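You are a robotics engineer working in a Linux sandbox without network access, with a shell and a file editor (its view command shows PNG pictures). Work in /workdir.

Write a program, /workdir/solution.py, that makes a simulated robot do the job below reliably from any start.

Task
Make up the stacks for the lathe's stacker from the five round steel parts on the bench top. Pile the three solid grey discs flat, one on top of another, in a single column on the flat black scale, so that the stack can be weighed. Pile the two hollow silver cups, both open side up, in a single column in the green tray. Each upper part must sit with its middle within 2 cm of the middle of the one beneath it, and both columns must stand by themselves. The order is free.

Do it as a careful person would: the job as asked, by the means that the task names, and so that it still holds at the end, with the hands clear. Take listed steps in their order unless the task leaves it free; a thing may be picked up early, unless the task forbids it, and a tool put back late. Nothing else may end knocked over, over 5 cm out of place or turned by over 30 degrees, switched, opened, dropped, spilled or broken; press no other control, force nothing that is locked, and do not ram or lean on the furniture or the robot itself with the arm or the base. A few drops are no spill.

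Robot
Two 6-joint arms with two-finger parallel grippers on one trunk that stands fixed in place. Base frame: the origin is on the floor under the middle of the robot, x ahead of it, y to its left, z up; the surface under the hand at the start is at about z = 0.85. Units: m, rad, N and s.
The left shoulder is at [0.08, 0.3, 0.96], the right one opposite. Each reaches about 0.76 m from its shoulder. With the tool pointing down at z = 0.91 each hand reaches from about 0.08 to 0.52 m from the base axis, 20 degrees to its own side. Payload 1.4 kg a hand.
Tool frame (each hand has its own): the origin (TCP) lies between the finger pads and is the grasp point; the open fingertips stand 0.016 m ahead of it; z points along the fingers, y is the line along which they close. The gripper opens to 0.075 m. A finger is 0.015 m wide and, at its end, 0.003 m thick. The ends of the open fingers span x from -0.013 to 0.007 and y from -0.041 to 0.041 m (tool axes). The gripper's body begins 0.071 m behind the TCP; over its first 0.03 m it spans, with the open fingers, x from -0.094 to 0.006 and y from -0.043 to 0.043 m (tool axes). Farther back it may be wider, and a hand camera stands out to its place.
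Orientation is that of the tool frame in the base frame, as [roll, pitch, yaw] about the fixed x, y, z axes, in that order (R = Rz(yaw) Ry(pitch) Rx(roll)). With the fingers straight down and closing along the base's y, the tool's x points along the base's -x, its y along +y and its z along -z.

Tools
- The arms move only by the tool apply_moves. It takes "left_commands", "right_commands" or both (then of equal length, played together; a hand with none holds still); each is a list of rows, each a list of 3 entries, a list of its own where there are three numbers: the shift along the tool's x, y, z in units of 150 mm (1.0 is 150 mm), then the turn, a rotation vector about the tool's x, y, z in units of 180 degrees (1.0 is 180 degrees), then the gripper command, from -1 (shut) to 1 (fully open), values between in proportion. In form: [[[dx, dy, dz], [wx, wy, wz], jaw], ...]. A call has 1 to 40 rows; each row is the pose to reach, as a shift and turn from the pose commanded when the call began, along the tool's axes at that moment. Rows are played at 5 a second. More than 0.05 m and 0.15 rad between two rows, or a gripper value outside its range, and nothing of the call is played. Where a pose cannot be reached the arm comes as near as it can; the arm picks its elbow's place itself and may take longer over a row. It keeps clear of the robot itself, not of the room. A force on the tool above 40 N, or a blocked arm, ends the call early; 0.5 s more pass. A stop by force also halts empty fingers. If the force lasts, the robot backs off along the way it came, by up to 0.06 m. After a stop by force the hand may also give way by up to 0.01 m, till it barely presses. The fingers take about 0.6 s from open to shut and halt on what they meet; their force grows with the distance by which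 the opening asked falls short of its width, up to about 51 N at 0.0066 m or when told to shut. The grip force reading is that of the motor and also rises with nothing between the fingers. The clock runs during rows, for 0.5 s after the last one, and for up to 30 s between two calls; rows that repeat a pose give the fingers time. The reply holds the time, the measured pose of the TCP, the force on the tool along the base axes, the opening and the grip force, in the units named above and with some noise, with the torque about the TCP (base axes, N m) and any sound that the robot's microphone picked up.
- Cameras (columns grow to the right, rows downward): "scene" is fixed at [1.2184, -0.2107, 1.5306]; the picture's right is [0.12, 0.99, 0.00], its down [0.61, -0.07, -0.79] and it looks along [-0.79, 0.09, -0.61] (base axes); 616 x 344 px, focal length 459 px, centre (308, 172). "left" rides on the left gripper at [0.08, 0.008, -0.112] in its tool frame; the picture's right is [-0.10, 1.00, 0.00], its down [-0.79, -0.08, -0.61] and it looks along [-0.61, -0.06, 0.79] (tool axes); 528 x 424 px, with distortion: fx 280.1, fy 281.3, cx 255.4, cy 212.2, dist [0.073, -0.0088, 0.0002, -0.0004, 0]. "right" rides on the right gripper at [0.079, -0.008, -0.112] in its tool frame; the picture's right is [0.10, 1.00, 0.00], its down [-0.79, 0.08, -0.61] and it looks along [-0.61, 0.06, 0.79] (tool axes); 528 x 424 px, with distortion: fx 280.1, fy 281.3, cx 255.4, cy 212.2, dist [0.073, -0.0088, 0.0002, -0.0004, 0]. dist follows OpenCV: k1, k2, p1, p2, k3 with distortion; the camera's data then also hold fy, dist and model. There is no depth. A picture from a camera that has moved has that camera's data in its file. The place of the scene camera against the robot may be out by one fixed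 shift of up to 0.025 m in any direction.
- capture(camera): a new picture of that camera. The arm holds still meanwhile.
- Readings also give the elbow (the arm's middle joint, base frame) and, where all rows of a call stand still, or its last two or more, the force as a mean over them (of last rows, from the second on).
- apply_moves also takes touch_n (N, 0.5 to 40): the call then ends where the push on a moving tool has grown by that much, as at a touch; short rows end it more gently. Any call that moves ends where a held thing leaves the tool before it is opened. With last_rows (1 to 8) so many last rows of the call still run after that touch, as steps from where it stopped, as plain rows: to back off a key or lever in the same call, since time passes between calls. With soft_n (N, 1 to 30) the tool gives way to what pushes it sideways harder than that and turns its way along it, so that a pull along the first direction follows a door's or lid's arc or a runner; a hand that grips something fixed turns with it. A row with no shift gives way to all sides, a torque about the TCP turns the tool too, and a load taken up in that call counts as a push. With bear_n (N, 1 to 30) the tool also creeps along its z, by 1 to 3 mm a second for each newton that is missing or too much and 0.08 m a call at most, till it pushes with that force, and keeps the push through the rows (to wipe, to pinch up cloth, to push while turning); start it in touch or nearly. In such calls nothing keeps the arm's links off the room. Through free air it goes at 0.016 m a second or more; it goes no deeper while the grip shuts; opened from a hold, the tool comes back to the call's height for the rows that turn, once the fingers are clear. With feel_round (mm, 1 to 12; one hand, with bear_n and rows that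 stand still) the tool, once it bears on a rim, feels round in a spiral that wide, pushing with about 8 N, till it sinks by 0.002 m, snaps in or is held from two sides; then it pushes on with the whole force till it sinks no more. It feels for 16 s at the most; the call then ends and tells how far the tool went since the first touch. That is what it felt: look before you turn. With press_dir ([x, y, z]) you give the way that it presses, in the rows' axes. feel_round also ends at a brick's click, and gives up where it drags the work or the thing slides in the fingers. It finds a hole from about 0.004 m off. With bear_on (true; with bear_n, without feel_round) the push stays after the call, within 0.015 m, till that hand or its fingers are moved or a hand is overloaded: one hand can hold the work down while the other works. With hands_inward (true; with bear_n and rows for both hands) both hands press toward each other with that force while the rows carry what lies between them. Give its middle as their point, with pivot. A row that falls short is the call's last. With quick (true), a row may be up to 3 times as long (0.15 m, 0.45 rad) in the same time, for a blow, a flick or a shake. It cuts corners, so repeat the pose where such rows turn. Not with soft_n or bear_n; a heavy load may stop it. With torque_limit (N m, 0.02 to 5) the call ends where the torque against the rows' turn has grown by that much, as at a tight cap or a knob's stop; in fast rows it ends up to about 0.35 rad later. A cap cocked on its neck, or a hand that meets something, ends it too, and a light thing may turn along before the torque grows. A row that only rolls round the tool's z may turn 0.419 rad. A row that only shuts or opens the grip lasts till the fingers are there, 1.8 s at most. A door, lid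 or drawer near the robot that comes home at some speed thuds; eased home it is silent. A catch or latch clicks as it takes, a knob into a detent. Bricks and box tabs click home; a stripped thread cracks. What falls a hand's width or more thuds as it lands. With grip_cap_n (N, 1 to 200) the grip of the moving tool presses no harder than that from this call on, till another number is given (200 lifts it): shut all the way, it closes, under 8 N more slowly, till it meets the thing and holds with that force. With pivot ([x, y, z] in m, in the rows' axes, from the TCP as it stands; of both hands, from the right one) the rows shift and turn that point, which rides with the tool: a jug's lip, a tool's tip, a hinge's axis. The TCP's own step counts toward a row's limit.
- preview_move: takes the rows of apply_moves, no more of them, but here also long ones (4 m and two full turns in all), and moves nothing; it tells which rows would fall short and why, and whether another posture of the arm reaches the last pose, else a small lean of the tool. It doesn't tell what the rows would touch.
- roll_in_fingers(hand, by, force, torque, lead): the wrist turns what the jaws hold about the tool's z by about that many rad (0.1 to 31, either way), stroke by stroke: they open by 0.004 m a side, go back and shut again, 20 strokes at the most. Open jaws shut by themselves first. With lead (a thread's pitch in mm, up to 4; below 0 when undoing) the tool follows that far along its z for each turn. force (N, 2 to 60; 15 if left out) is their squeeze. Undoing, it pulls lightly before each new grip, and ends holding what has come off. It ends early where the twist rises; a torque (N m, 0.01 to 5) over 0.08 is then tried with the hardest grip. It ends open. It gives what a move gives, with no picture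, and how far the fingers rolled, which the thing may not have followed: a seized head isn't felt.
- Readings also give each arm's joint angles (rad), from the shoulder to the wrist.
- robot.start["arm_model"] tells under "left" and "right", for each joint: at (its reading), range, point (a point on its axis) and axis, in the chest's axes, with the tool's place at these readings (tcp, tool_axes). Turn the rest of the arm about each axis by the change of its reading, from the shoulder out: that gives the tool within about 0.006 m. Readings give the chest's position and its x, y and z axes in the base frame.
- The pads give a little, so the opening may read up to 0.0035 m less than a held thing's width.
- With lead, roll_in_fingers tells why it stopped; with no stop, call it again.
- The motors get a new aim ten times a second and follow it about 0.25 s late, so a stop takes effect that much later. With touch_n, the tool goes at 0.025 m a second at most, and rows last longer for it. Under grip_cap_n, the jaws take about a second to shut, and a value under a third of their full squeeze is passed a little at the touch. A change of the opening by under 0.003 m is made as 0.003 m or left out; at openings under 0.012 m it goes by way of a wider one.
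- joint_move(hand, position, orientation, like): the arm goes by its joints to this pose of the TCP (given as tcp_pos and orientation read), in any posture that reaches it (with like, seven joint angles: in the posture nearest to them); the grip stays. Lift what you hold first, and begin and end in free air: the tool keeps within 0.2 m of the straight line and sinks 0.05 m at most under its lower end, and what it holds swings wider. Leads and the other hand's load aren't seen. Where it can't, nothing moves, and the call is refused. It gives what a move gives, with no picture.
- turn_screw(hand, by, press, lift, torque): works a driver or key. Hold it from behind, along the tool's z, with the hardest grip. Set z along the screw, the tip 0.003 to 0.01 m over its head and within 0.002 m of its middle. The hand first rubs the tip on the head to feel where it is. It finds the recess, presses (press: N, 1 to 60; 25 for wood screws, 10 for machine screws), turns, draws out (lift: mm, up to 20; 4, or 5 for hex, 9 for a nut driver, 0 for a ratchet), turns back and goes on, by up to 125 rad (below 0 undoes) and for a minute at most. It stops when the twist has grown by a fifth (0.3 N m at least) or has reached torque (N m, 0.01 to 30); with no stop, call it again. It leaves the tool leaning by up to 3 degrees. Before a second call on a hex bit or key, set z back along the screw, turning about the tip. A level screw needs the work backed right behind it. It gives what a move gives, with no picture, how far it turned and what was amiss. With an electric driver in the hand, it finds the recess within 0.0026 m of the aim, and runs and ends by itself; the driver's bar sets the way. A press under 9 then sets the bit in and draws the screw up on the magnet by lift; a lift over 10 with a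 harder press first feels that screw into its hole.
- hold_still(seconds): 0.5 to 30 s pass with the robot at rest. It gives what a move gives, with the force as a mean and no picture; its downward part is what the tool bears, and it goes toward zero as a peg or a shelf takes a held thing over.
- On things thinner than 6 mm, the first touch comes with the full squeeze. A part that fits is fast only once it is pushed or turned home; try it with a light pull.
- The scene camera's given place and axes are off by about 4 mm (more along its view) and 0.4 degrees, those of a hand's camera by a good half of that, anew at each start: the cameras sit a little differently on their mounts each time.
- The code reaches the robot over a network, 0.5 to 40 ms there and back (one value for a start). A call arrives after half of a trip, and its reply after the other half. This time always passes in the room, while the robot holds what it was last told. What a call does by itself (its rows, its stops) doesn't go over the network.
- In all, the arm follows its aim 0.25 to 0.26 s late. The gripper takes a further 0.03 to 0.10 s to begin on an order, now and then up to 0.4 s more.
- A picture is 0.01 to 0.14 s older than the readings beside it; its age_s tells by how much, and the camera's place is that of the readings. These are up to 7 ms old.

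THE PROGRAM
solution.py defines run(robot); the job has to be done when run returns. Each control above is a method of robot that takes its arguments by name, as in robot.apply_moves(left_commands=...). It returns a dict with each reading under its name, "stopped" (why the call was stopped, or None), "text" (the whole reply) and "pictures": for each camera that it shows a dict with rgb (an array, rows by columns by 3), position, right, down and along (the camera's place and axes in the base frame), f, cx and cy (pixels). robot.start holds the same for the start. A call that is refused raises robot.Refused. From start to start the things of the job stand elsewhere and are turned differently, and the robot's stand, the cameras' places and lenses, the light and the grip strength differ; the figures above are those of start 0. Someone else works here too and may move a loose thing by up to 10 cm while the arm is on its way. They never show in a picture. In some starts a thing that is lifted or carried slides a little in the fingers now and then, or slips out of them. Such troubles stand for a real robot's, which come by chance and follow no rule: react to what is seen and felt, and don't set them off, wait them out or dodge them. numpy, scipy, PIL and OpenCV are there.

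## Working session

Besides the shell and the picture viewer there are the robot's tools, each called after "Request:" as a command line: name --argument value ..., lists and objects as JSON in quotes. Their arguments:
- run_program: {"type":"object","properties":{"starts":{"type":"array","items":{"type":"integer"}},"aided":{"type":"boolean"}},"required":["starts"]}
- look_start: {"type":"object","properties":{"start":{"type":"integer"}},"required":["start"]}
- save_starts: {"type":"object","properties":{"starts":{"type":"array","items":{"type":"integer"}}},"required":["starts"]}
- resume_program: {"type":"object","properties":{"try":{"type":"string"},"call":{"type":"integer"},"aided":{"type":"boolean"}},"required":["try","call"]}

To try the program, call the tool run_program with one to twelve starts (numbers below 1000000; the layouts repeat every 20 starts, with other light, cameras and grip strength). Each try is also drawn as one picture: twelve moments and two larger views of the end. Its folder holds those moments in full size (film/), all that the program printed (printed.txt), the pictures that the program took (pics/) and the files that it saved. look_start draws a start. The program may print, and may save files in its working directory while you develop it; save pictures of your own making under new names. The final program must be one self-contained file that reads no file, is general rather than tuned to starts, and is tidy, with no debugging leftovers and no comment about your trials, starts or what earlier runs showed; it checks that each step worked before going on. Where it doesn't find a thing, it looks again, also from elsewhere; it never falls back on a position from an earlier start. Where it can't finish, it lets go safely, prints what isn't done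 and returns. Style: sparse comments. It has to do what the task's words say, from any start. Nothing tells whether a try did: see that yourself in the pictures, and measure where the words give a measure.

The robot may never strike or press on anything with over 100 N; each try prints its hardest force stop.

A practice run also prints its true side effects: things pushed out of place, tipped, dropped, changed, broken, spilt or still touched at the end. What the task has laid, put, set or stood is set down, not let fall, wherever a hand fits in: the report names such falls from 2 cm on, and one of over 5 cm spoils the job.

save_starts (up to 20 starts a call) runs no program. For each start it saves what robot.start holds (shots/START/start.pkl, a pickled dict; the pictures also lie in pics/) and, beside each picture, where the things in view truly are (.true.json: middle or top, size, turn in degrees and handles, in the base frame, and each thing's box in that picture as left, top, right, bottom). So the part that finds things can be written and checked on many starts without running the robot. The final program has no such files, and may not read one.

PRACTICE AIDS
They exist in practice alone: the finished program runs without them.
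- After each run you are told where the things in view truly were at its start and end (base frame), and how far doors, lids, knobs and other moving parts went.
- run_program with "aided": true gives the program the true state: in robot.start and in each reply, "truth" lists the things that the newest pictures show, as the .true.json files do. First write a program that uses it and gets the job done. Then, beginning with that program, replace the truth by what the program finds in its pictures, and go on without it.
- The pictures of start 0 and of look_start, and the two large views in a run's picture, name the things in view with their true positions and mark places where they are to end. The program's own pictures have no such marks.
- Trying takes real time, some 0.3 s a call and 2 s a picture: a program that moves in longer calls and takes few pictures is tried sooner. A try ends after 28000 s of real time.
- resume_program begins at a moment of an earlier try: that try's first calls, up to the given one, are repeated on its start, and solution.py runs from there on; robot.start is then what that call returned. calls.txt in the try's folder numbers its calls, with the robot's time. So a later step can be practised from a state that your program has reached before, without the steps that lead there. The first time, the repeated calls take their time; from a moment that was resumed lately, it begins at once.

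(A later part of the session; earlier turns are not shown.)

```bash
cd /workdir; cat > arm.py <<'E'
import numpy as np
from scipy.spatial.transform import Rotation as Rot

UP = np.array([0.0, 0.0, 1.0])
JOINTS = [0, 1, 3, 4, 5, 6]
FRICTION = np.array([0.004, 0.012, 0.009, 0.008, 0.005, 0.005])
SOFTNESS = np.array([0.0, 1 / 80, 1 / 80, 1 / 12, 1 / 12, 1 / 12])


def turn(v):
    return Rot.from_rotvec(v).as_matrix()


def turn_of(R):
    return Rot.from_matrix(R).as_rotvec()


def hand_axes(heading, tilt):
    c, s, C, S = np.cos(heading), np.sin(heading), np.cos(tilt), np.sin(tilt)
    return np.array([[-C * c, -C * s, -S], [-s, c, 0], [S * c, S * s, -C]]).T


class Stopped(Exception):
    pass


class Arm:
    def __init__(self, robot, name):
        self.robot, self.name = robot, name
        start = robot.start
        model, chest = start["arm_model"][name], np.array(start["chest position"])
        self.at = np.array(model["at"])[JOINTS]
        self.points = np.array(model["point"])[JOINTS] + chest
        axes = np.array(model["axis"])[JOINTS]
        self.axes = axes / np.linalg.norm(axes, axis=1, keepdims=True)
        self.limits = np.array(model["range"])[JOINTS].T
        self.tcp = np.array(model["tcp"]) + chest
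        self.tool = turn(turn_of(np.array(model["tool_axes"]).T))
        self.jaw, self.load, self.bias = 1.0, 0.0, np.zeros(6)
        self.read(start)
        self.command = self.q.copy()

    def read(self, reply):
        self.reply = reply
        self.p = np.array(reply[self.name + "_tcp_pos"])
        self.R = Rot.from_euler("xyz", reply[self.name + "_orientation"]).as_matrix()
        self.opening = reply[self.name + "_opening"]
        self.q = self.ik(self.p, self.R, np.array(reply[self.name + "_joint angles"])[JOINTS])[0]

    def fk(self, q):
        R, t, axes, points = np.eye(3), np.zeros(3), [], []
        for Q, axis, point in zip(turn(self.axes * (q - self.at)[:, None]), self.axes, self.points):
            axes.append(R @ axis)
            points.append(R @ point + t)
            t, R = t + R @ (point - Q @ point), R @ Q
        p = R @ self.tcp + t
        return p, R @ self.tool, np.vstack([np.cross(axes, p - np.array(points)).T, np.array(axes).T])

    def ik(self, p, R, q):
        q = np.array(q, float)
        weight = np.array([1, 1, 1, 0.1, 0.1, 0.1])
        for _ in range(30):
            at, axes, J = self.fk(q)
            e, J = np.r_[p - at, turn_of(R @ axes.T)] * weight, J * weight[:, None]
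            if np.abs(e).max() < 1e-5:
                break
            step = np.linalg.solve(J.T @ J + 1e-6 * np.eye(6), J.T @ e)
            q += step * min(1.0, 0.4 / np.abs(step).max())
            q[2] = max(q[2], 0.3)
        return q, np.abs(e).max() < 1e-3

    def sag(self, q, load):
        return -load * SOFTNESS * self.fk(q)[2][2]

    def play(self, commands, **options):
        p, R, _ = self.fk(self.command)
        rows = []
        for q in commands:
            at, axes, _ = self.fk(q)
            rows.append([(R.T @ (at - p) / 0.15).tolist(), (turn_of(R.T @ axes) / np.pi).tolist(), self.jaw])
        reply = self.robot.apply_moves(**{self.name + "_commands": rows}, **options)
        self.read(reply)
        self.command = commands[-1].copy()
        if reply["stopped"]:
            self.command = self.q.copy()
            raise Stopped(reply["stopped"])

    def move(self, p, R, step=0.02, load=None, learn=True):
        load = self.load if load is None else load
        shift, spin = p - self.p, turn_of(R @ self.R.T)
        n = min(38, max(2, int(max(np.linalg.norm(shift) / step, np.linalg.norm(spin) / 0.08)) + 1))
        q, commands = self.q, []
        lead = self.command - q + self.sag(q, self.load) + self.bias
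        for t in np.arange(1, n + 1) / n:
            new = self.ik(self.p + t * shift, turn(t * spin) @ self.R, q)[0]
            way = np.clip((new - q) / 0.001, -1, 1)
            lead += np.abs(way) * (np.sign(way) * FRICTION - lead)
            q = new
            command = q + lead - self.bias - self.sag(q, self.load + t * (load - self.load))
            commands.append(np.clip(command, self.limits[0] + 0.02, self.limits[1] - 0.02))
        before, self.load = self.q, load
        self.play(commands + commands[-1:])
        if learn:
            lag = self.q - self.command - self.sag(self.q, load) - self.bias
            moved = np.abs(self.q - before) > 0.004
            excess = lag - np.clip(lag, -FRICTION, FRICTION)
            self.bias += 0.7 * np.where(moved & (np.abs(way) > 0.99), lag + lead, excess)

    def settle(self, p, R, tolerance=0.002):
        for _ in range(4):
            self.move(p, R, 0.012)
            if np.abs(p - self.p).max() < tolerance:
                break

    def jump(self, p, R):
        self.read(self.robot.joint_move(hand=self.name, position=p.tolist(),
                                        orientation=Rot.from_matrix(R).as_euler("xyz").tolist()))
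        self.command = self.ik(p, R, self.q)[0]
        self.bias[:] = 0

    def grip(self, jaw):
        self.jaw = jaw
        self.play([self.command] * 6)
E
cat > collect.py <<'E'
import pickle
LOG=[]
def run(robot):
    try: run2(robot)
    finally: pickle.dump((robot.start,LOG),open('log.pkl','wb'))
def run2(robot):
    A={h:Arm(robot,h) for h in('left','right')}
    play=Arm.play
    def lp(s,c,**k):
        q0=s.q
        try: play(s,c,**k)
        finally: LOG.append(('play',s.name,dict(q0=q0,q=s.q,c=c[-1],load=s.load,bias=s.bias.copy()),{k:v for k,v in s.reply.items() if k not in('truth','text')}))
    Arm.play=lp
    mv=Arm.move
    def lm(s,p,R,*a,**k):
        mv(s,p,R,*a,**k); print('   mv',s.name,np.round(p,3),np.round((s.p-p)*1000,1),np.round(np.degrees(turn_of(R.T@s.R)),1),np.round(s.bias*1000),s.reply[s.name+'_ft_force'])
    Arm.move=lm
    def cap(a,tag,cam=None):
        r=robot.capture(camera=cam or a.name); LOG.append(('cap '+tag,a.name,dict(q=a.q,p=a.p,R=a.R,load=a.load,opening=a.opening),r))
        print('cap',tag,a.opening,[(t['centre'],t['tilt']) for t in r['truth'] if t['name'] in('steel billet','turned bearing cup') and np.linalg.norm(np.array(t['centre'])-a.p)<.09])
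        return r['truth']
    def az(h,p): return np.arctan2(p[1]-(.3 if h=='left' else -.3),p[0]-.06)
    def ok(a,p,th):
        q,good=a.ik(p,hand_axes(az(a.name,p),th),[0,.5,1.2,.9,1.57,0])
        return good and q[2]>.7 and q[3]<1.45
    for a in A.values(): a.move(a.p+[0,0,.07],a.R)
    home={h:(np.array([.25,.36*s,1.02]),hand_axes(.3*s,.3)) for h,s in(('left',1),('right',-1))}
    for h in A: A[h].jump(*home[h])
    for h,name,dest,W in(('left','steel billet','parts scale pan',6.1),('right','turned bearing cup','pass tray',2.8)):
        a=A[h]; sh=np.array([.06,.3 if h=='left' else -.3])
        for attempt in range(6):
          try:
            a.jump(*home[h]); T=cap(a,'survey','scene')
            d=np.array([t['top'] for t in T if t['name']==dest and 'top' in t][0])
            items=sorted([np.array(t['centre']) for t in T if t['name']==name],key=lambda c:np.linalg.norm(c[:2]-sh))
            done=[c for c in items if np.linalg.norm(c[:2]-d[:2])<.03]; items=[c for c in items if np.linalg.norm(c[:2]-d[:2])>=.03]
            if not items: break
            c=items[0];k=len(done)
            g=np.r_[c[:2],c[2]+.011]; e=d+[0,0,.025+k*.0275]
            th=next(t for t in np.radians(np.arange(10,70,2)) if ok(a,g,t) and ok(a,g+[0,0,.03],t) and ok(a,e+[0,0,.03],t))
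            psi=az(h,g); R=hand_axes(psi,th); f=np.array([np.cos(psi),np.sin(psi),0]); print('=====',name,c,np.degrees(th))
            a.jump(g+[0,0,.12]-.08*f,hand_axes(psi,th-.1)); a.move(g+[0,0,.11]-.07*f,R); T=cap(a,'look')
            c2=min([np.array(t['centre']) for t in T if t['name']==name],key=lambda x:np.linalg.norm(x-c))
            if np.linalg.norm(c2-c)>.003: print('MOVED',c2); continue
            a.settle(g+[0,0,.04]-.005*f,R); T=cap(a,'hover')
            c2=min([np.array(t['centre']) for t in T if t['name']==name],key=lambda x:np.linalg.norm(x-c))
            if np.linalg.norm(c2-c)>.003: print('MOVED',c2); a.move(a.p+[0,0,.06]-.05*f,R); continue
            a.move(g,R,.01); cap(a,'down')
            a.grip(-1.); 
            if a.opening<.05: raise Stopped('missed')
            up=max(.955,e[2]+.04)
            a.move(a.p+[0,0,.015],R,.005,load=W,learn=False)
            a.move(np.r_[g[:2]-.04*f[:2],up],R); cap(a,'lift')
            R=hand_axes(az(h,e),th); f=np.array([np.cos(az(h,e)),np.sin(az(h,e)),0])
            a.move(np.r_[e[:2]-.015*f[:2],up],R); cap(a,'carry')
            a.settle(e+[0,0,.02],R); cap(a,'above')
            a.move(e+[0,0,.004],R,.005,learn=False)
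            a.move(a.p-[0,0,.002],a.R,.0005,load=0.,learn=False); a.bias*=0; cap(a,'set')
            a.grip(1.); print('opened',a.p)
            a.move(a.p+[0,0,.06]-.02*f,R); cap(a,'away')
          except Stopped as x:
            print('STOP',x); a.load=0.; a.bias*=0; a.grip(1.); cap(a,'stop'); a.move(np.r_[a.p[:2]-.1*(a.p[:2]-sh),max(a.p[2],.97)],a.R)
        a.jump(*home[h])
    cap(a,'end','scene')
E
cat arm.py collect.py > solution.py
```

```text
(no output)
```

Request:
run_program --starts '[2,3,5]' --aided true

```text
start 2: the program ran to its end; ended at 137 s after 130 calls; force stops 0; side effects: none; picture: runs/005_start2/film.png
truly, at the start (base frame, m): steel billet middle [0.408, 0.165, 0.864], turned 88.0 degrees; parts scale pan top [0.548, 0.02, 0.868], turned -90.0 degrees; steel billet middle [0.647, 0.277, 0.864], turned 55.0 degrees; steel billet middle [0.412, 0.262, 0.864], turned -117.0 degrees; turned bearing cup middle [0.461, -0.14, 0.863], turned 31.0 degrees; pass tray top [0.645, -0.313, 0.854], turned 0.0 degrees; turned bearing cup middle [0.596, -0.139, 0.863], turned -157.0 degrees; pass tray middle [0.645, -0.313, 0.877], turned 0.0 degrees; left bench drawer middle [0.582, -0.524, 0.713], slid to 0.0 (shut 0.0, open 0.38); parts scale middle [0.53, 0.02, 0.859], turned -90.0 degrees
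truly, at the end (base frame, m): steel billet middle [0.548, 0.015, 0.882], turned -141.0 degrees; parts scale pan top [0.548, 0.02, 0.868], turned -90.0 degrees; steel billet middle [0.549, 0.014, 0.91], turned 80.0 degrees; steel billet middle [0.547, 0.015, 0.938], turned 27.0 degrees; turned bearing cup middle [0.645, -0.314, 0.867], turned 9.0 degrees; pass tray top [0.645, -0.313, 0.854], turned 0.0 degrees; turned bearing cup middle [0.647, -0.315, 0.894], turned -175.0 degrees; pass tray middle [0.645, -0.313, 0.877], turned 0.0 degrees
truly, parts that move: left bench drawer slides from 0 (shut) to 380 (open) mm: 0 at the start, 0 to 0 on the way, 0 at the end; parts scale tare button slides from 0 (shut) to 2 (open) mm: -0 at the start, -0 to -0 on the way, -0 at the end
], 0)]
   mv right [ 0.645 -0.313  0.899] [0.7 0.7 1.2] [-0.1 -0.   0. ] [ 0. -4.  6.  3.  3.  0.] [-0.8, 1.9, -0.8]
cap above 0.0591 [([0.646, -0.312, 0.89], 1)]
   mv right [ 0.645 -0.313  0.883] [-0.2  0.  -1.5] [ 0.   0.3 -0.1] [ 0. -4.  6.  3.  3.  0.] [6.9, -0.1, -2.6]
   mv right [ 0.645 -0.313  0.88 ] [-0.8 -0.9 -1.5] [-0.   0.2  0. ] [ 0. -4.  6.  3.  3.  0.] [0.2, 0.6, -0.1]
cap set 0.0591 [([0.645, -0.314, 0.868], 1)]
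opened [ 0.6459 -0.3138  0.879 ]
   mv right [ 0.626 -0.313  0.939] [-1.4 -0.4 -1.9] [0.1 0.2 0.1] [ 0. -4. 11. -5.  0.  0.] [1.8, 0.9, -1.5]
cap away 0.075 [([0.645, -0.314, 0.867], 0)]
cap survey 0.075 []
===== turned bearing cup [ 0.596 -0.139  0.863] 36.0
   mv right [ 0.529 -0.159  0.984] [-0.7  0.9 -4.2] [-0.2  0.4 -0.1] [ 0.  4.  4. -3.  0.  0.] [4.6, 2.1, 1.0]
cap look 0.075 []
   mv right [ 0.591 -0.14   0.914] [ 0.3 -0.5  2.6] [ 0.3 -0.1  0.1] [0. 2. 0. 2. 0. 0.] [-6.1, -1.3, -1.1]
   mv right [ 0.591 -0.14   0.914] [ 0.4 -0.1  0.2] [ 0.1 -0.2  0. ] [ 0.  1.  3. -2.  1.  0.] [0.5, 0.5, 1.9]
cap hover 0.075 [([0.596, -0.139, 0.863], 0)]
   mv right [ 0.596 -0.139  0.874] [0.5 0.4 1.2] [-0.2 -0.2 -0.2] [ 0. -0.  3. -4.  1.  0.] [-1.2, -0.3, 2.2]
cap down 0.075 [([0.596, -0.139, 0.863], 0)]
   mv right [ 0.596 -0.138  0.89 ] [-2.1  0.7 -0. ] [-0.1  0.5  0. ] [ 0. -0.  3. -4.  1.  0.] [-3.1, -1.2, -5.1]
   mv right [ 0.558 -0.151  0.955] [-0.7 -1.3 -3.6] [-0.   0.7  0.1] [0. 5. 1. 2. 1. 0.] [5.3, 2.7, -2.1]
cap lift 0.0593 [([0.557, -0.153, 0.939], 1)]
   mv right [ 0.63  -0.313  0.955] [-1.9 -2.7  2.4] [ 0.3 -0.1 -0.1] [-2. -4. 10.  0.  4. -3.] [-10.7, 1.4, -6.0]
cap carry 0.0593 [([0.629, -0.315, 0.946], 0)]
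   mv right [ 0.645 -0.313  0.926] [-0.1  2.4  0.4] [-0.6 -0.1  0. ] [-1. -6. 14. -2. -3. -2.] [-6.5, -0.3, -3.9]
   mv right [ 0.645 -0.313  0.926] [ 1.1 -1.3  0.1] [ 0.2  0.1 -0. ] [-1.  1. -0.  5. -0. -2.] [5.5, -0.2, 0.2]
cap above 0.0593 [([0.645, -0.314, 0.867], 0), ([0.646, -0.315, 0.914], 1)]
   mv right [ 0.645 -0.313  0.91 ] [ 2.   0.9 -2.6] [ 0.1  0.1 -0.1] [-1.  1. -0.  5. -0. -2.] [10.6, -0.9, -1.9]
   mv right [ 0.647 -0.312  0.906] [-0.6  0.   0.8] [-0.1 -0.1  0. ] [-1.  1. -0.  5. -0. -2.] [0.4, -0.2, -1.6]
cap set 0.0593 [([0.645, -0.314, 0.867], 0), ([0.647, -0.315, 0.895], 0)]
opened [ 0.6465 -0.3119  0.9069]
   mv right [ 0.627 -0.311  0.967] [-0.1 -0.1 -3.1] [-0.1  0.1  0. ] [ 0. -2. 11. -9.  0. -0.] [0.1, -0.4, -2.0]
cap away 0.075 [([0.647, -0.315, 0.894], 0)]
cap survey 0.075 []
cap end 0.075 []

start 3: the program crashed; ended at 137 s after 131 calls; force stops 0; side effects: cup c2 is still touched; picture: runs/005_start3/film.png
truly, at the start (base frame, m): steel billet middle [0.439, 0.274, 0.864], turned -20.0 degrees; parts scale pan top [0.548, 0.12, 0.868], turned -90.0 degrees; steel billet middle [0.636, 0.329, 0.864], turned 169.0 degrees; steel billet middle [0.479, 0.365, 0.864], turned 64.0 degrees; turned bearing cup middle [0.498, -0.028, 0.863], turned 165.0 degrees; pass tray top [0.531, -0.401, 0.854], turned -55.0 degrees; turned bearing cup middle [0.532, -0.142, 0.863], turned -56.0 degrees; pass tray middle [0.531, -0.401, 0.877], turned -55.0 degrees; parts scale tare button middle [0.444, 0.065, 0.869], slid to -0.0 (shut 0.0, open 0.002); parts scale middle [0.53, 0.12, 0.859], turned -90.0 degrees; left bench drawer middle [0.582, -0.424, 0.713], slid to 0.0 (shut 0.0, open 0.38)
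truly, at the end (base frame, m): steel billet middle [0.546, 0.123, 0.882], turned -37.0 degrees; parts scale pan top [0.548, 0.12, 0.868], turned -90.0 degrees; steel billet middle [0.546, 0.122, 0.91], turned 34.0 degrees; steel billet middle [0.551, 0.12, 0.938], turned 150.0 degrees; turned bearing cup middle [0.532, -0.396, 0.867], turned -87.0 degrees; pass tray top [0.531, -0.401, 0.854], turned -55.0 degrees; turned bearing cup middle [0.517, -0.043, 0.864], turned 161.0 degrees; parts scale tare button middle [0.444, 0.065, 0.869], slid to -0.0 (shut 0.0, open 0.002); parts scale middle [0.53, 0.12, 0.859], turned -90.0 degrees; pass tray middle [0.531, -0.401, 0.877], turned -55.0 degrees
truly, parts that move: parts scale tare button slides from 0 (shut) to 2 (open) mm: -0 at the start, -0 to -0 on the way, -0 at the end; left bench drawer slides from 0 (shut) to 380 (open) mm: 0 at the start, 0 to 0 on the way, 0 at the end
2, -0.396, 0.868], 0)]
opened [ 0.5276 -0.4004  0.8754]
   mv right [ 0.508 -0.396  0.935] [0.2 0.5 0.3] [0.  0.4 0. ] [  0.   7. -13.  11.   0.   0.] [4.8, -1.0, -0.3]
cap away 0.0747 [([0.532, -0.396, 0.867], 0)]
cap survey 0.0747 []
===== turned bearing cup [ 0.498 -0.028  0.863] 18.0
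   mv right [ 0.439 -0.065  0.984] [-0.3 -1.  -0.7] [0.1 0.2 0.2] [-1. -0.  2.  0.  0.  2.] [5.1, 3.5, 2.9]
cap look 0.0747 []
   mv right [ 0.494 -0.031  0.914] [0.  1.6 1.5] [-0.2 -0.4 -0.3] [-1. -3.  4. -3.  0.  2.] [-8.0, -4.4, -1.2]
cap hover 0.0747 [([0.498, -0.028, 0.863], 0)]
   mv right [ 0.498 -0.028  0.874] [-1.9 -0.3 26.3] [-0.6 -1.1  0.1] [ -1. -29. -21.  34.  -7.   2.] [4.6, 2.7, 13.9]
cap down 0.0747 [([0.498, -0.028, 0.863], 0)]
STOP missed
cap stop 0.0742 [([0.517, -0.043, 0.864], 0)]
Traceback (most recent call last):
  File "solution.py", line 173, in run2
    if a.opening<.05: raise Stopped('missed')
                      ^^^^^^^^^^^^^^^^^^^^^^^
<run_path>.Stopped: missed

During handling of the above exception, another exception occurred:

Traceback (most recent call last):
  File "solution.py", line 127, in run
    try: run2(robot)
         ~~~~^^^^^^^
  File "solution.py", line 185, in run2
    print('STOP',x); a.load=0.; a.bias*=0; a.grip(1.); cap(a,'stop'); a.move(np.r_[a.p[:2]-.1*(a.p[:2]-sh),max(a.p[2],.97)],a.R)
                                                                      ~~~~~~^^^^^^^^^^^^^^^^^^^^^^^^^^^^^^^^^^^^^^^^^^^^^^^^^^^^
  File "solution.py", line 139, in lm
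    mv(s,p,R,*a,**k); print('   mv',s.name,np.round(p,3),np.round((s.p-p)*1000,1),np.round(np.degrees(turn_of(R.T@s.R)),1),np.round(s.bias*1000),s.reply[s.name+'_ft_force'])
    ~~^^^^^^^^^^^^^^
  File "solution.py", line 102, in move
    self.play(commands + commands[-1:])
    ~~~~~~~~~^^^^^^^^^^^^^^^^^^^^^^^^^^
  File "solution.py", line 134, in lp
    try: play(s,c,**k)
         ~~~~^^^^^^^^^
  File "solution.py", line 81, in play
    reply = self.robot.apply_moves(**{self.name + "_commands": rows}, **options)
Refused: row 1 steps farther than a row can; nothing moved

start 5: the program ran to its end; ended at 144 s after 139 calls; force stops 0; side effects: none; picture: runs/005_start5/film.png
truly, at the start (base frame, m): steel billet middle [0.425, 0.2, 0.864], turned -21.0 degrees; parts scale pan top [0.548, 0.02, 0.868], turned -90.0 degrees; steel billet middle [0.714, 0.144, 0.864], turned -130.0 degrees; steel billet middle [0.546, 0.29, 0.864], turned -136.0 degrees; turned bearing cup middle [0.438, -0.125, 0.863], turned 133.0 degrees; pass tray top [0.482, -0.426, 0.854], turned -35.0 degrees; turned bearing cup middle [0.638, -0.241, 0.863], turned 90.0 degrees; pass tray middle [0.482, -0.426, 0.877], turned -35.0 degrees; parts scale tare button middle [0.444, -0.035, 0.869], slid to -0.0 (shut 0.0, open 0.002); parts scale middle [0.53, 0.02, 0.859], turned -90.0 degrees; left bench drawer middle [0.582, -0.524, 0.713], slid to 0.0 (shut 0.0, open 0.38)
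truly, at the end (base frame, m): steel billet middle [0.549, 0.024, 0.882], turned -30.0 degrees; parts scale pan top [0.548, 0.02, 0.868], turned -90.0 degrees; steel billet middle [0.547, 0.024, 0.91], turned -165.0 degrees; steel billet middle [0.549, 0.023, 0.938], turned -147.0 degrees; turned bearing cup middle [0.48, -0.426, 0.867], turned 92.0 degrees; pass tray top [0.482, -0.426, 0.854], turned -35.0 degrees; turned bearing cup middle [0.479, -0.427, 0.894], turned 67.0 degrees; pass tray middle [0.482, -0.426, 0.877], turned -35.0 degrees; parts scale tare button middle [0.444, -0.035, 0.869], slid to -0.0 (shut 0.0, open 0.002)
truly, parts that move: parts scale tare button slides from 0 (shut) to 2 (open) mm: -0 at the start, -0 to -0 on the way, -0 at the end; left bench drawer slides from 0 (shut) to 380 (open) mm: 0 at the start, 0 to 0 on the way, 0 at the end
 [-5.6, 1.5, -4.7]
cap carry 0.0591 [([0.466, -0.423, 0.947], 0)]
   mv right [ 0.482 -0.426  0.899] [ 1.  -0.6 -1.5] [-0.4 -0.1 -0.3] [ 1.  3.  6. -3. -0.  3.] [-8.3, 2.8, -4.1]
cap above 0.0591 [([0.483, -0.426, 0.889], 1)]
   mv right [ 0.482 -0.426  0.883] [1.1 0.5 2.2] [-0.1 -0.1 -0.3] [ 1.  3.  6. -3. -0.  3.] [-1.8, 0.9, -2.0]
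   mv right [ 0.483 -0.426  0.883] [-2.1  0.5 -6.4] [0.2 1.  0.3] [ 1.  3.  6. -3. -0.  3.] [-3.0, 1.2, -2.2]
cap set 0.0591 [([0.48, -0.426, 0.868], 1)]
opened [ 0.4815 -0.4248  0.8768]
   mv right [ 0.462 -0.419  0.937] [-1.1  0.5  0.3] [-0.1  0.2  0.1] [ 0. -1.  1.  3.  0.  0.] [2.8, -0.9, -0.5]
cap away 0.0749 [([0.48, -0.426, 0.867], 0)]
cap survey 0.0749 []
===== turned bearing cup [ 0.638 -0.241  0.863] 32.0
   mv right [ 0.568 -0.248  0.984] [-0.5  1.  -2.2] [-0.1  0.3  0. ] [ 0.  2.  1.  1. -0.  0.] [4.5, 0.3, 1.2]
cap look 0.0749 []
   mv right [ 0.633 -0.242  0.914] [-0.3 -1.4  2.4] [ 0.2 -0.   0.1] [ 0.  1. -3.  5. -0.  0.] [-8.2, -0.3, -2.2]
   mv right [ 0.633 -0.242  0.914] [ 0.4  1.4 -1.8] [-0.1 -0.1 -0.2] [ 0.  1.  3. -1. -1.  0.] [0.6, -0.2, 0.3]
cap hover 0.0749 [([0.638, -0.241, 0.863], 0)]
   mv right [ 0.638 -0.241  0.874] [-0.1 -0.7  0.9] [ 0.  -0.3  0.2] [  0.  -6.  14. -10.  -1.   0.] [0.1, -0.1, 1.5]
cap down 0.0749 [([0.638, -0.241, 0.863], 0)]
   mv right [ 0.638 -0.243  0.889] [-0.5 -0.5  2.3] [-0.1  0.3  0. ] [  0.  -6.  14. -10.  -1.   0.] [6.3, 0.7, -1.5]
   mv right [ 0.598 -0.245  0.955] [-1.2  0.4 -3.2] [-0.1  0.8 -0. ] [ 0.  1.  8. -0. -2. -0.] [7.9, 0.6, -1.2]
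cap lift 0.0594 [([0.597, -0.245, 0.94], 1)]
   mv right [ 0.468 -0.422  0.955] [-1.  -2.7  0.7] [ 0.3  0.  -0. ] [-3.  1.  6.  2. -0. -4.] [5.1, -1.8, -1.6]
cap carry 0.0594 [([0.48, -0.426, 0.867], 0), ([0.466, -0.425, 0.945], 0)]
   mv right [ 0.482 -0.426  0.926] [ 0.5  1.2 -1. ] [-0.2  0.3 -0.1] [-2.  4.  3.  6. -0. -4.] [0.0, -0.4, -0.8]
cap above 0.0594 [([0.48, -0.426, 0.867], 0), ([0.482, -0.427, 0.915], 1)]
   mv right [ 0.482 -0.426  0.91 ] [-0.5 -0.9  1.1] [0.3 0.  0.4] [-2.  4.  3.  6. -0. -4.] [0.1, -0.5, -1.0]
   mv right [ 0.482 -0.427  0.91 ] [-2.9  0.3 -4.4] [-0.1  0.7  0. ] [-2.  4.  3.  6. -0. -4.] [-1.0, -0.1, 0.4]
cap set 0.0594 [([0.48, -0.426, 0.867], 0), ([0.479, -0.427, 0.895], 1)]
opened [ 0.479  -0.4267  0.9056]
   mv right [ 0.46  -0.421  0.966] [-0.1 -0.4  1.5] [ 0.1  0.1 -0. ] [ 0.  0. -5.  6.  1. -1.] [2.6, -0.5, -1.2]
cap away 0.0749 [([0.479, -0.427, 0.894], 0)]
cap survey 0.0749 []
cap end 0.0749 []
```

```bash
cd /workdir; ls runs; cut -c1-200 runs/005_start5/printed.txt
```

```text
002_start0
003_start0
003_start5
004_start0
005_start2
005_start3
005_start5
   mv left [0.399 0.299 0.956] [-0.6  0.  -0.4] [0.1 0.3 0. ] [ 0.  2. -2.  3.  0.  0.] [1.0, 0.3, -1.7]
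   mv right [ 0.306 -0.299  0.954] [-0.7 -0.2  0.6] [ 0.  -0.1  0.1] [ 0. -3.  1.  1.  0.  0.] [0.2, -0.3, -2.0]
cap survey 0.0749 []
===== steel billet [0.425 0.2   0.864] 29.999999999999996
   mv left [0.357 0.218 0.985] [-1.1 -0.6  0.8] [ 0.1 -0.2  0.4] [ 2. -5.  2. -0.  0. -2.] [2.5, 0.3, 1.5]
cap look 0.0749 []
   mv left [0.42  0.201 0.915] [ 1.5  1.5 -1.8] [-0.   0.1 -0.4] [ 2.  1.  1. -3.  0. -2.] [-4.8, 0.4, -0.2]
cap hover 0.0749 [([0.44, 0.151, 0.864], 0)]
MOVED [0.44  0.151 0.864]
   mv left [0.373 0.216 0.973] [-1.  -1.7 -0.9] [-0.   0.2  0.2] [ 4.  2.  2. -2.  1. -0.] [-0.2, 0.1, -3.0]
cap survey 0.0749 []
===== steel billet [0.44  0.151 0.864] 29.999999999999996
   mv left [0.375 0.177 0.985] [ 0.2 -0.5  0.2] [0.1 0.1 0.2] [ 0.  2. -3.  2.  0. -2.] [3.5, -1.2, 1.8]
cap look 0.0749 []
   mv left [0.435 0.153 0.915] [ 1.4  1.2 -1.5] [-0.1  0.2 -0.3] [ 0.  7. -6.  2.  0. -2.] [-5.1, 2.0, -1.5]
cap hover 0.0749 [([0.44, 0.151, 0.864], 0)]
   mv left [0.44  0.151 0.875] [-1.3  1.4 -0.5] [-0.2  0.  -0.1] [-1.  4.  0.  0.  0. -2.] [1.1, 0.3, 0.5]
cap down 0.0749 [([0.44, 0.151, 0.864], 0)]
   mv left [0.438 0.151 0.889] [-0.8  0.1  0.4] [-0.1  0.2 -0.1] [-1.  4.  0.  0.  0. -2.] [0.8, 1.4, -8.1]
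   mv left [0.403 0.166 0.955] [-1.3  0.4  1.5] [ 0.3  0.1 -0. ] [-1.  1. -1.  6.  0. -4.] [0.5, 0.0, -7.7]
cap lift 0.0594 [([0.403, 0.168, 0.944], 0)]
   mv left [0.535 0.027 0.955] [ 0.1 -0.7  1.8] [ 0.3 -0.6 -0.1] [-1. -9. 13. -7.  0. -3.] [-7.8, 5.6, -9.0]
cap carry 0.0594 [([0.537, 0.031, 0.943], 0)]
   mv left [0.548 0.02  0.913] [ 0.4 -1.   1.1] [ 0.1 -0.2  0. ] [-1. -8.  9. -7. -0. -3.] [1.1, 0.0, -3.6]
cap above 0.0594 [([0.55, 0.023, 0.901], 0)]
   mv left [0.548 0.02  0.897] [ 1.3 -0.3 -0.2] [-0.1  0.1 -0.1] [-1. -8.  9. -7. -0. -3.] [8.0, -5.1, -3.8]
   mv left [0.549 0.02  0.895] [-1.7  1.5  0. ] [0.1 0.4 0.1] [-1. -8.  9. -7. -0. -3.] [-0.5, 0.1, 0.0]
cap set 0.0594 [([0.549, 0.024, 0.882], 1)]
opened [0.5495 0.0202 0.8993]
   mv left [0.532 0.03  0.959] [ 0.8  0.8 -2.7] [-0.1  0.3 -0.2] [ 0.  5. -2.  0.  1.  1.] [3.0, -3.0, -0.6]
cap away 0.0746 [([0.549, 0.024, 0.882], 0)]
cap survey 0.0746 []
===== steel billet [0.546 0.29  0.864] 32.0
   mv left [0.476 0.291 0.985] [-1.1 -0.2 -0.6] [-0.1  0.3  0. ] [ 0. -0.  1.  3.  2.  0.] [4.1, 1.2, 1.5]
cap look 0.0746 []
   mv left [0.541 0.29  0.915] [ 0.2  0.8 -1. ] [-0.1 -0.2  0. ] [ 0. -1.  6. -4.  2.  0.] [-5.3, 0.6, -1.0]
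cap hover 0.0746 [([0.546, 0.29, 0.864], 0)]
   mv left [0.546 0.29  0.875] [ 0.2 -0.6 -0.3] [ 0.2 -0.2 -0. ] [ 0. -2.  9. -9.  2.  0.] [0.4, -0.3, 1.9]
cap down 0.0746 [([0.546, 0.29, 0.864], 0)]
   mv left [0.546 0.29  0.888] [-1.   0.5 -1.5] [0.  0.6 0.2] [ 0. -2.  9. -9.  2.  0.] [2.7, 0.0, -7.9]
   mv left [0.506 0.291 0.96 ] [ 0.8 -1.1  0. ] [-0.   0.6  0.1] [ 0.  6. -5.  5.  2.  0.] [0.9, 0.6, -8.2]
cap lift 0.0594 [([0.506, 0.29, 0.949], 1)]
   mv left [0.535 0.027 0.96 ] [-1.3  0.   4.2] [ 0.2 -0.7  0. ] [-0. -9. 14. -8. -1.  0.] [-6.9, 4.7, -8.1]
cap carry 0.0594 [([0.549, 0.024, 0.882], 0), ([0.534, 0.032, 0.953], 1)]
   mv left [0.548 0.02  0.94 ] [-0.9  1.3  1.3] [-0.2  0.3  0. ] [-0. -8.  8.  2.  2.  0.] [-5.2, 2.9, -7.4]
cap above 0.0594 [([0.549, 0.024, 0.882], 0), ([0.546, 0.026, 0.93], 1)]
   mv left [0.548 0.02  0.924] [ 1.4 -2.1 -1.1] [ 0.3 -0.   0.1] [-0. -8.  8.  2.  2.  0.] [8.2, -4.0, -3.8]
   mv left [0.549 0.018 0.921] [-2.1  0.7 -0.3] [ 0.1  0.3 -0.2] [-0. -8.  8.  2.  2.  0.] [1.5, -0.5, 0.3]
cap set 0.0594 [([0.549, 0.024, 0.882], 0), ([0.547, 0.024, 0.91], 0)]
opened [0.5479 0.0182 0.9224]
   mv left [0.531 0.028 0.982] [ 0.2  0.2 -2.9] [ 0.   0.5 -0. ] [-1.  8. -8.  6. -1.  0.] [0.8, -0.6, -2.8]
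cap away 0.0749 [([0.547, 0.024, 0.91], 0)]
cap survey 0.0749 []
===== steel billet [0.714 0.144 0.864] 54.0
   mv left [0.646 0.16  0.985] [-0.5 -1.3 -7.8] [-0.   1.1  0.2] [ 0. 11. -6.  8.  0. -1.] [7.2, -1.1, -0.4]
cap look 0.0749 []
   mv left [0.709 0.145 0.915] [1.4 0.  7.1] [ 0.2 -0.9 -0. ] [ 0.  4. -5.  3.  0. -1.] [-10.1, 0.1, -1.4]
   mv left [0.709 0.145 0.915] [ 0.6 -2.1  4.5] [ 0.  -0.6 -0.1] [ 2. -0. -4. -0.  2. -1.] [-6.2, 1.7, -0.8]
   mv left [0.709 0.145 0.915] [-1.   1.3 -2.2] [0.1 0.5 0.2] [ 0.  1. -4.  4.  2. -4.] [-8.3, 1.0, -1.0]
   mv left [0.709 0.145 0.915] [ 2.2 -1.9  5.5] [ 0.1 -0.8 -0.2] [ 0.  1. -4.  4.  2.  0.] [-3.5, 1.2, -2.3]
cap hover 0.0749 [([0.714, 0.144, 0.864], 0)]
   mv left [0.714 0.144 0.875] [0.5 1.2 1.4] [-0.2 -0.3 -0.1] [ 0. -3.  2. -2.  2.  0.] [0.9, 0.2, 2.4]
cap down 0.0749 [([0.714, 0.144, 0.864], 0)]
   mv left [0.715 0.146 0.891] [-3.   0.3  0.2] [-0.   0.7 -0.1] [ 0. -3.  2. -2.  2.  0.] [-11.5, 1.1, -8.2]
   mv left [0.675 0.153 0.988] [-1.3 -1.  -4.8] [0.  0.9 0. ] [ 0.  4. -3.  9.  2.  0.] [10.8, -2.0, -4.4]
cap lift 0.0594 [([0.673, 0.154, 0.967], 2)]
   mv left [0.535 0.027 0.988] [-1.5 -1.1 -2.3] [ 0.1  0.2 -0.1] [3. 4. 1. 7. 2. 0.] [6.9, -3.2, -4.6]
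cap carry 0.0594 [([0.547, 0.024, 0.91], 0), ([0.534, 0.03, 0.971], 1)]
   mv left [0.548 0.02  0.968] [-1.5  2.5  2.1] [-0.1  0.  -0. ] [ 1. -4.  7. 10.  2. -1.] [-5.5, 3.0, -6.9]
   mv left [0.548 0.02  0.968] [-0.4 -1.8  0.1] [ 0.1 -0.2 -0. ] [ 3. -4.  8.  6.  2. -1.] [-5.1, 3.5, -6.8]
cap above 0.0594 [([0.549, 0.024, 0.882], 0), ([0.547, 0.024, 0.91], 0), ([0.548, 0.022, 0.954], 1)]
   mv left [0.548 0.02  0.952] [1.8 0.6 1.4] [-0.  -0.1 -0. ] [ 3. -4.  8.  6.  2. -1.] [-0.2, 0.1, -3.1]
   mv left [0.55  0.021 0.951] [-0.6  0.4 -1.8] [0.2 0.5 0.2] [ 3. -4.  8.  6.  2. -1.] [-0.7, 0.5, 2.4]
cap set 0.0594 [([0.549, 0.024, 0.882], 0), ([0.547, 0.024, 0.91], 0), ([0.549, 0.023, 0.938], 1)]
opened [0.5496 0.0214 0.9484]
   mv left [0.532 0.031 1.008] [-0.7 -0.1 -1.8] [-0.1  0.2 -0. ] [ 0.  0.  3. -1.  0.  0.] [1.0, 0.4, -1.3]
cap away 0.0749 [([0.549, 0.023, 0.938], 0)]
cap survey 0.0749 []
cap survey 0.0749 []
===== turned bearing cup [ 0.438 -0.125  0.863] 10.0
   mv right [ 0.374 -0.154  0.984] [-0.2  0.   0.2] [0.  0.  0.1] [ 0. -0. -1.  1.  0.  0.] [5.4, 2.9, 2.6]
cap look 0.0749 []
   mv right [ 0.433 -0.127  0.914] [0.6 0.8 0.2] [-0.1  0.   0.1] [ 0.  3. -6.  4.  0.  1.] [-4.8, -1.3, -1.7]
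cap hover 0.0749 [([0.438, -0.125, 0.863], 0)]
   mv right [ 0.438 -0.125  0.874] [-1.  -0.8 -1.5] [0.  0.  0.1] [ 0.  1.  2. -2.  0.  2.] [-0.2, 0.1, 1.2]
cap down 0.0749 [([0.438, -0.125, 0.863], 0)]
   mv right [ 0.437 -0.126  0.887] [-0.5 -1.4 -2.7] [-0.1  0.7 -0.2] [ 0.  1.  2. -2.  0.  2.] [-1.2, 0.3, -5.2]
   mv right [ 0.402 -0.142  0.955] [-1.6 -0.4 -1.7] [-0.1  0.5 -0.2] [ 0.  2.  5.  0. -1. -0.] [1.5, 0.3, -4.5]
cap lift 0.0591 [([0.4, -0.142, 0.945], 0)]
   mv right [ 0.468 -0.422  0.955] [-0.7 -0.8  0.9] [ 0.4 -0.1  0.3] [ 1. -0.  6.  0.  5.  3.] [-5.6, 1.5, -4.7]
cap carry 0.0591 [([0.466, -0.423, 0.947], 0)]
   mv right [ 0.482 -0.426  0.899] [ 1.  -0.6 -1.5] [-0.4 -0.1 -0.3] [ 1.  3.  6. -3. -0.  3.] [-8.3, 2.8, -4.1]
cap above 0.0591 [([0.483, -0.426, 0.889], 1)]
   mv right [ 0.482 -0.426  0.883] [1.1 0.5 2.2] [-0.1 -0.1 -0.3] [ 1.  3.  6. -3. -0.  3.] [-1.8, 0.9, -2.0]
   mv right [ 0.483 -0.426  0.883] [-2.1  0.5 -6.4] [0.2 1.  0.3] [ 1.  3.  6. -3. -0.  3.] [-3.0, 1.2, -2.2]
cap set 0.0591 [([0.48, -0.426, 0.868], 1)]
opened [ 0.4815 -0.4248  0.8768]
   mv right [ 0.462 -0.419  0.937] [-1.1  0.5  0.3] [-0.1  0.2  0.1] [ 0. -1.  1.  3.  0.  0.] [2.8, -0.9, -0.5]
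cap away 0.0749 [([0.48, -0.426, 0.867], 0)]
cap survey 0.0749 []
===== turned bearing cup [ 0.638 -0.241  0.863] 32.0
   mv right [ 0.568 -0.248  0.984] [-0.5  1.  -2.2] [-0.1  0.3  0. ] [ 0.  2.  1.  1. -0.  0.] [4.5, 0.3, 1.2]
cap look 0.0749 []
   mv right [ 0.633 -0.242  0.914] [-0.3 -1.4  2.4] [ 0.2 -0.   0.1] [ 0.  1. -3.  5. -0.  0.] [-8.2, -0.3, -2.2]
   mv right [ 0.633 -0.242  0.914] [ 0.4  1.4 -1.8] [-0.1 -0.1 -0.2] [ 0.  1.  3. -1. -1.  0.] [0.6, -0.2, 0.3]
cap hover 0.0749 [([0.638, -0.241, 0.863], 0)]
   mv right [ 0.638 -0.241  0.874] [-0.1 -0.7  0.9] [ 0.  -0.3  0.2] [  0.  -6.  14. -10.  -1.   0.] [0.1, -0.1, 1.5]
cap down 0.0749 [([0.638, -0.241, 0.863], 0)]
   mv right [ 0.638 -0.243  0.889] [-0.5 -0.5  2.3] [-0.1  0.3  0. ] [  0.  -6.  14. -10.  -1.   0.] [6.3, 0.7, -1.5]
   mv right [ 0.598 -0.245  0.955] [-1.2  0.4 -3.2] [-0.1  0.8 -0. ] [ 0.  1.  8. -0. -2. -0.] [7.9, 0.6, -1.2]
cap lift 0.0594 [([0.597, -0.245, 0.94], 1)]
   mv right [ 0.468 -0.422  0.955] [-1.  -2.7  0.7] [ 0.3  0.  -0. ] [-3.  1.  6.  2. -0. -4.] [5.1, -1.8, -1.6]
cap carry 0.0594 [([0.48, -0.426, 0.867], 0), ([0.466, -0.425, 0.945], 0)]
   mv right [ 0.482 -0.426  0.926] [ 0.5  1.2 -1. ] [-0.2  0.3 -0.1] [-2.  4.  3.  6. -0. -4.] [0.0, -0.4, -0.8]
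cap above 0.0594 [([0.48, -0.426, 0.867], 0), ([0.482, -0.427, 0.915], 1)]
   mv right [ 0.482 -0.426  0.91 ] [-0.5 -0.9  1.1] [0.3 0.  0.4] [-2.  4.  3.  6. -0. -4.] [0.1, -0.5, -1.0]
   mv right [ 0.482 -0.427  0.91 ] [-2.9  0.3 -4.4] [-0.1  0.7  0. ] [-2.  4.  3.  6. -0. -4.] [-1.0, -0.1, 0.4]
cap set 0.0594 [([0.48, -0.426, 0.867], 0), ([0.479, -0.427, 0.895], 1)]
opened [ 0.479  -0.4267  0.9056]
   mv right [ 0.46  -0.421  0.966] [-0.1 -0.4  1.5] [ 0.1  0.1 -0. ] [ 0.  0. -5.  6.  1. -1.] [2.6, -0.5, -1.2]
cap away 0.0749 [([0.479, -0.427, 0.894], 0)]
cap survey 0.0749 []
cap end 0.0749 []
```

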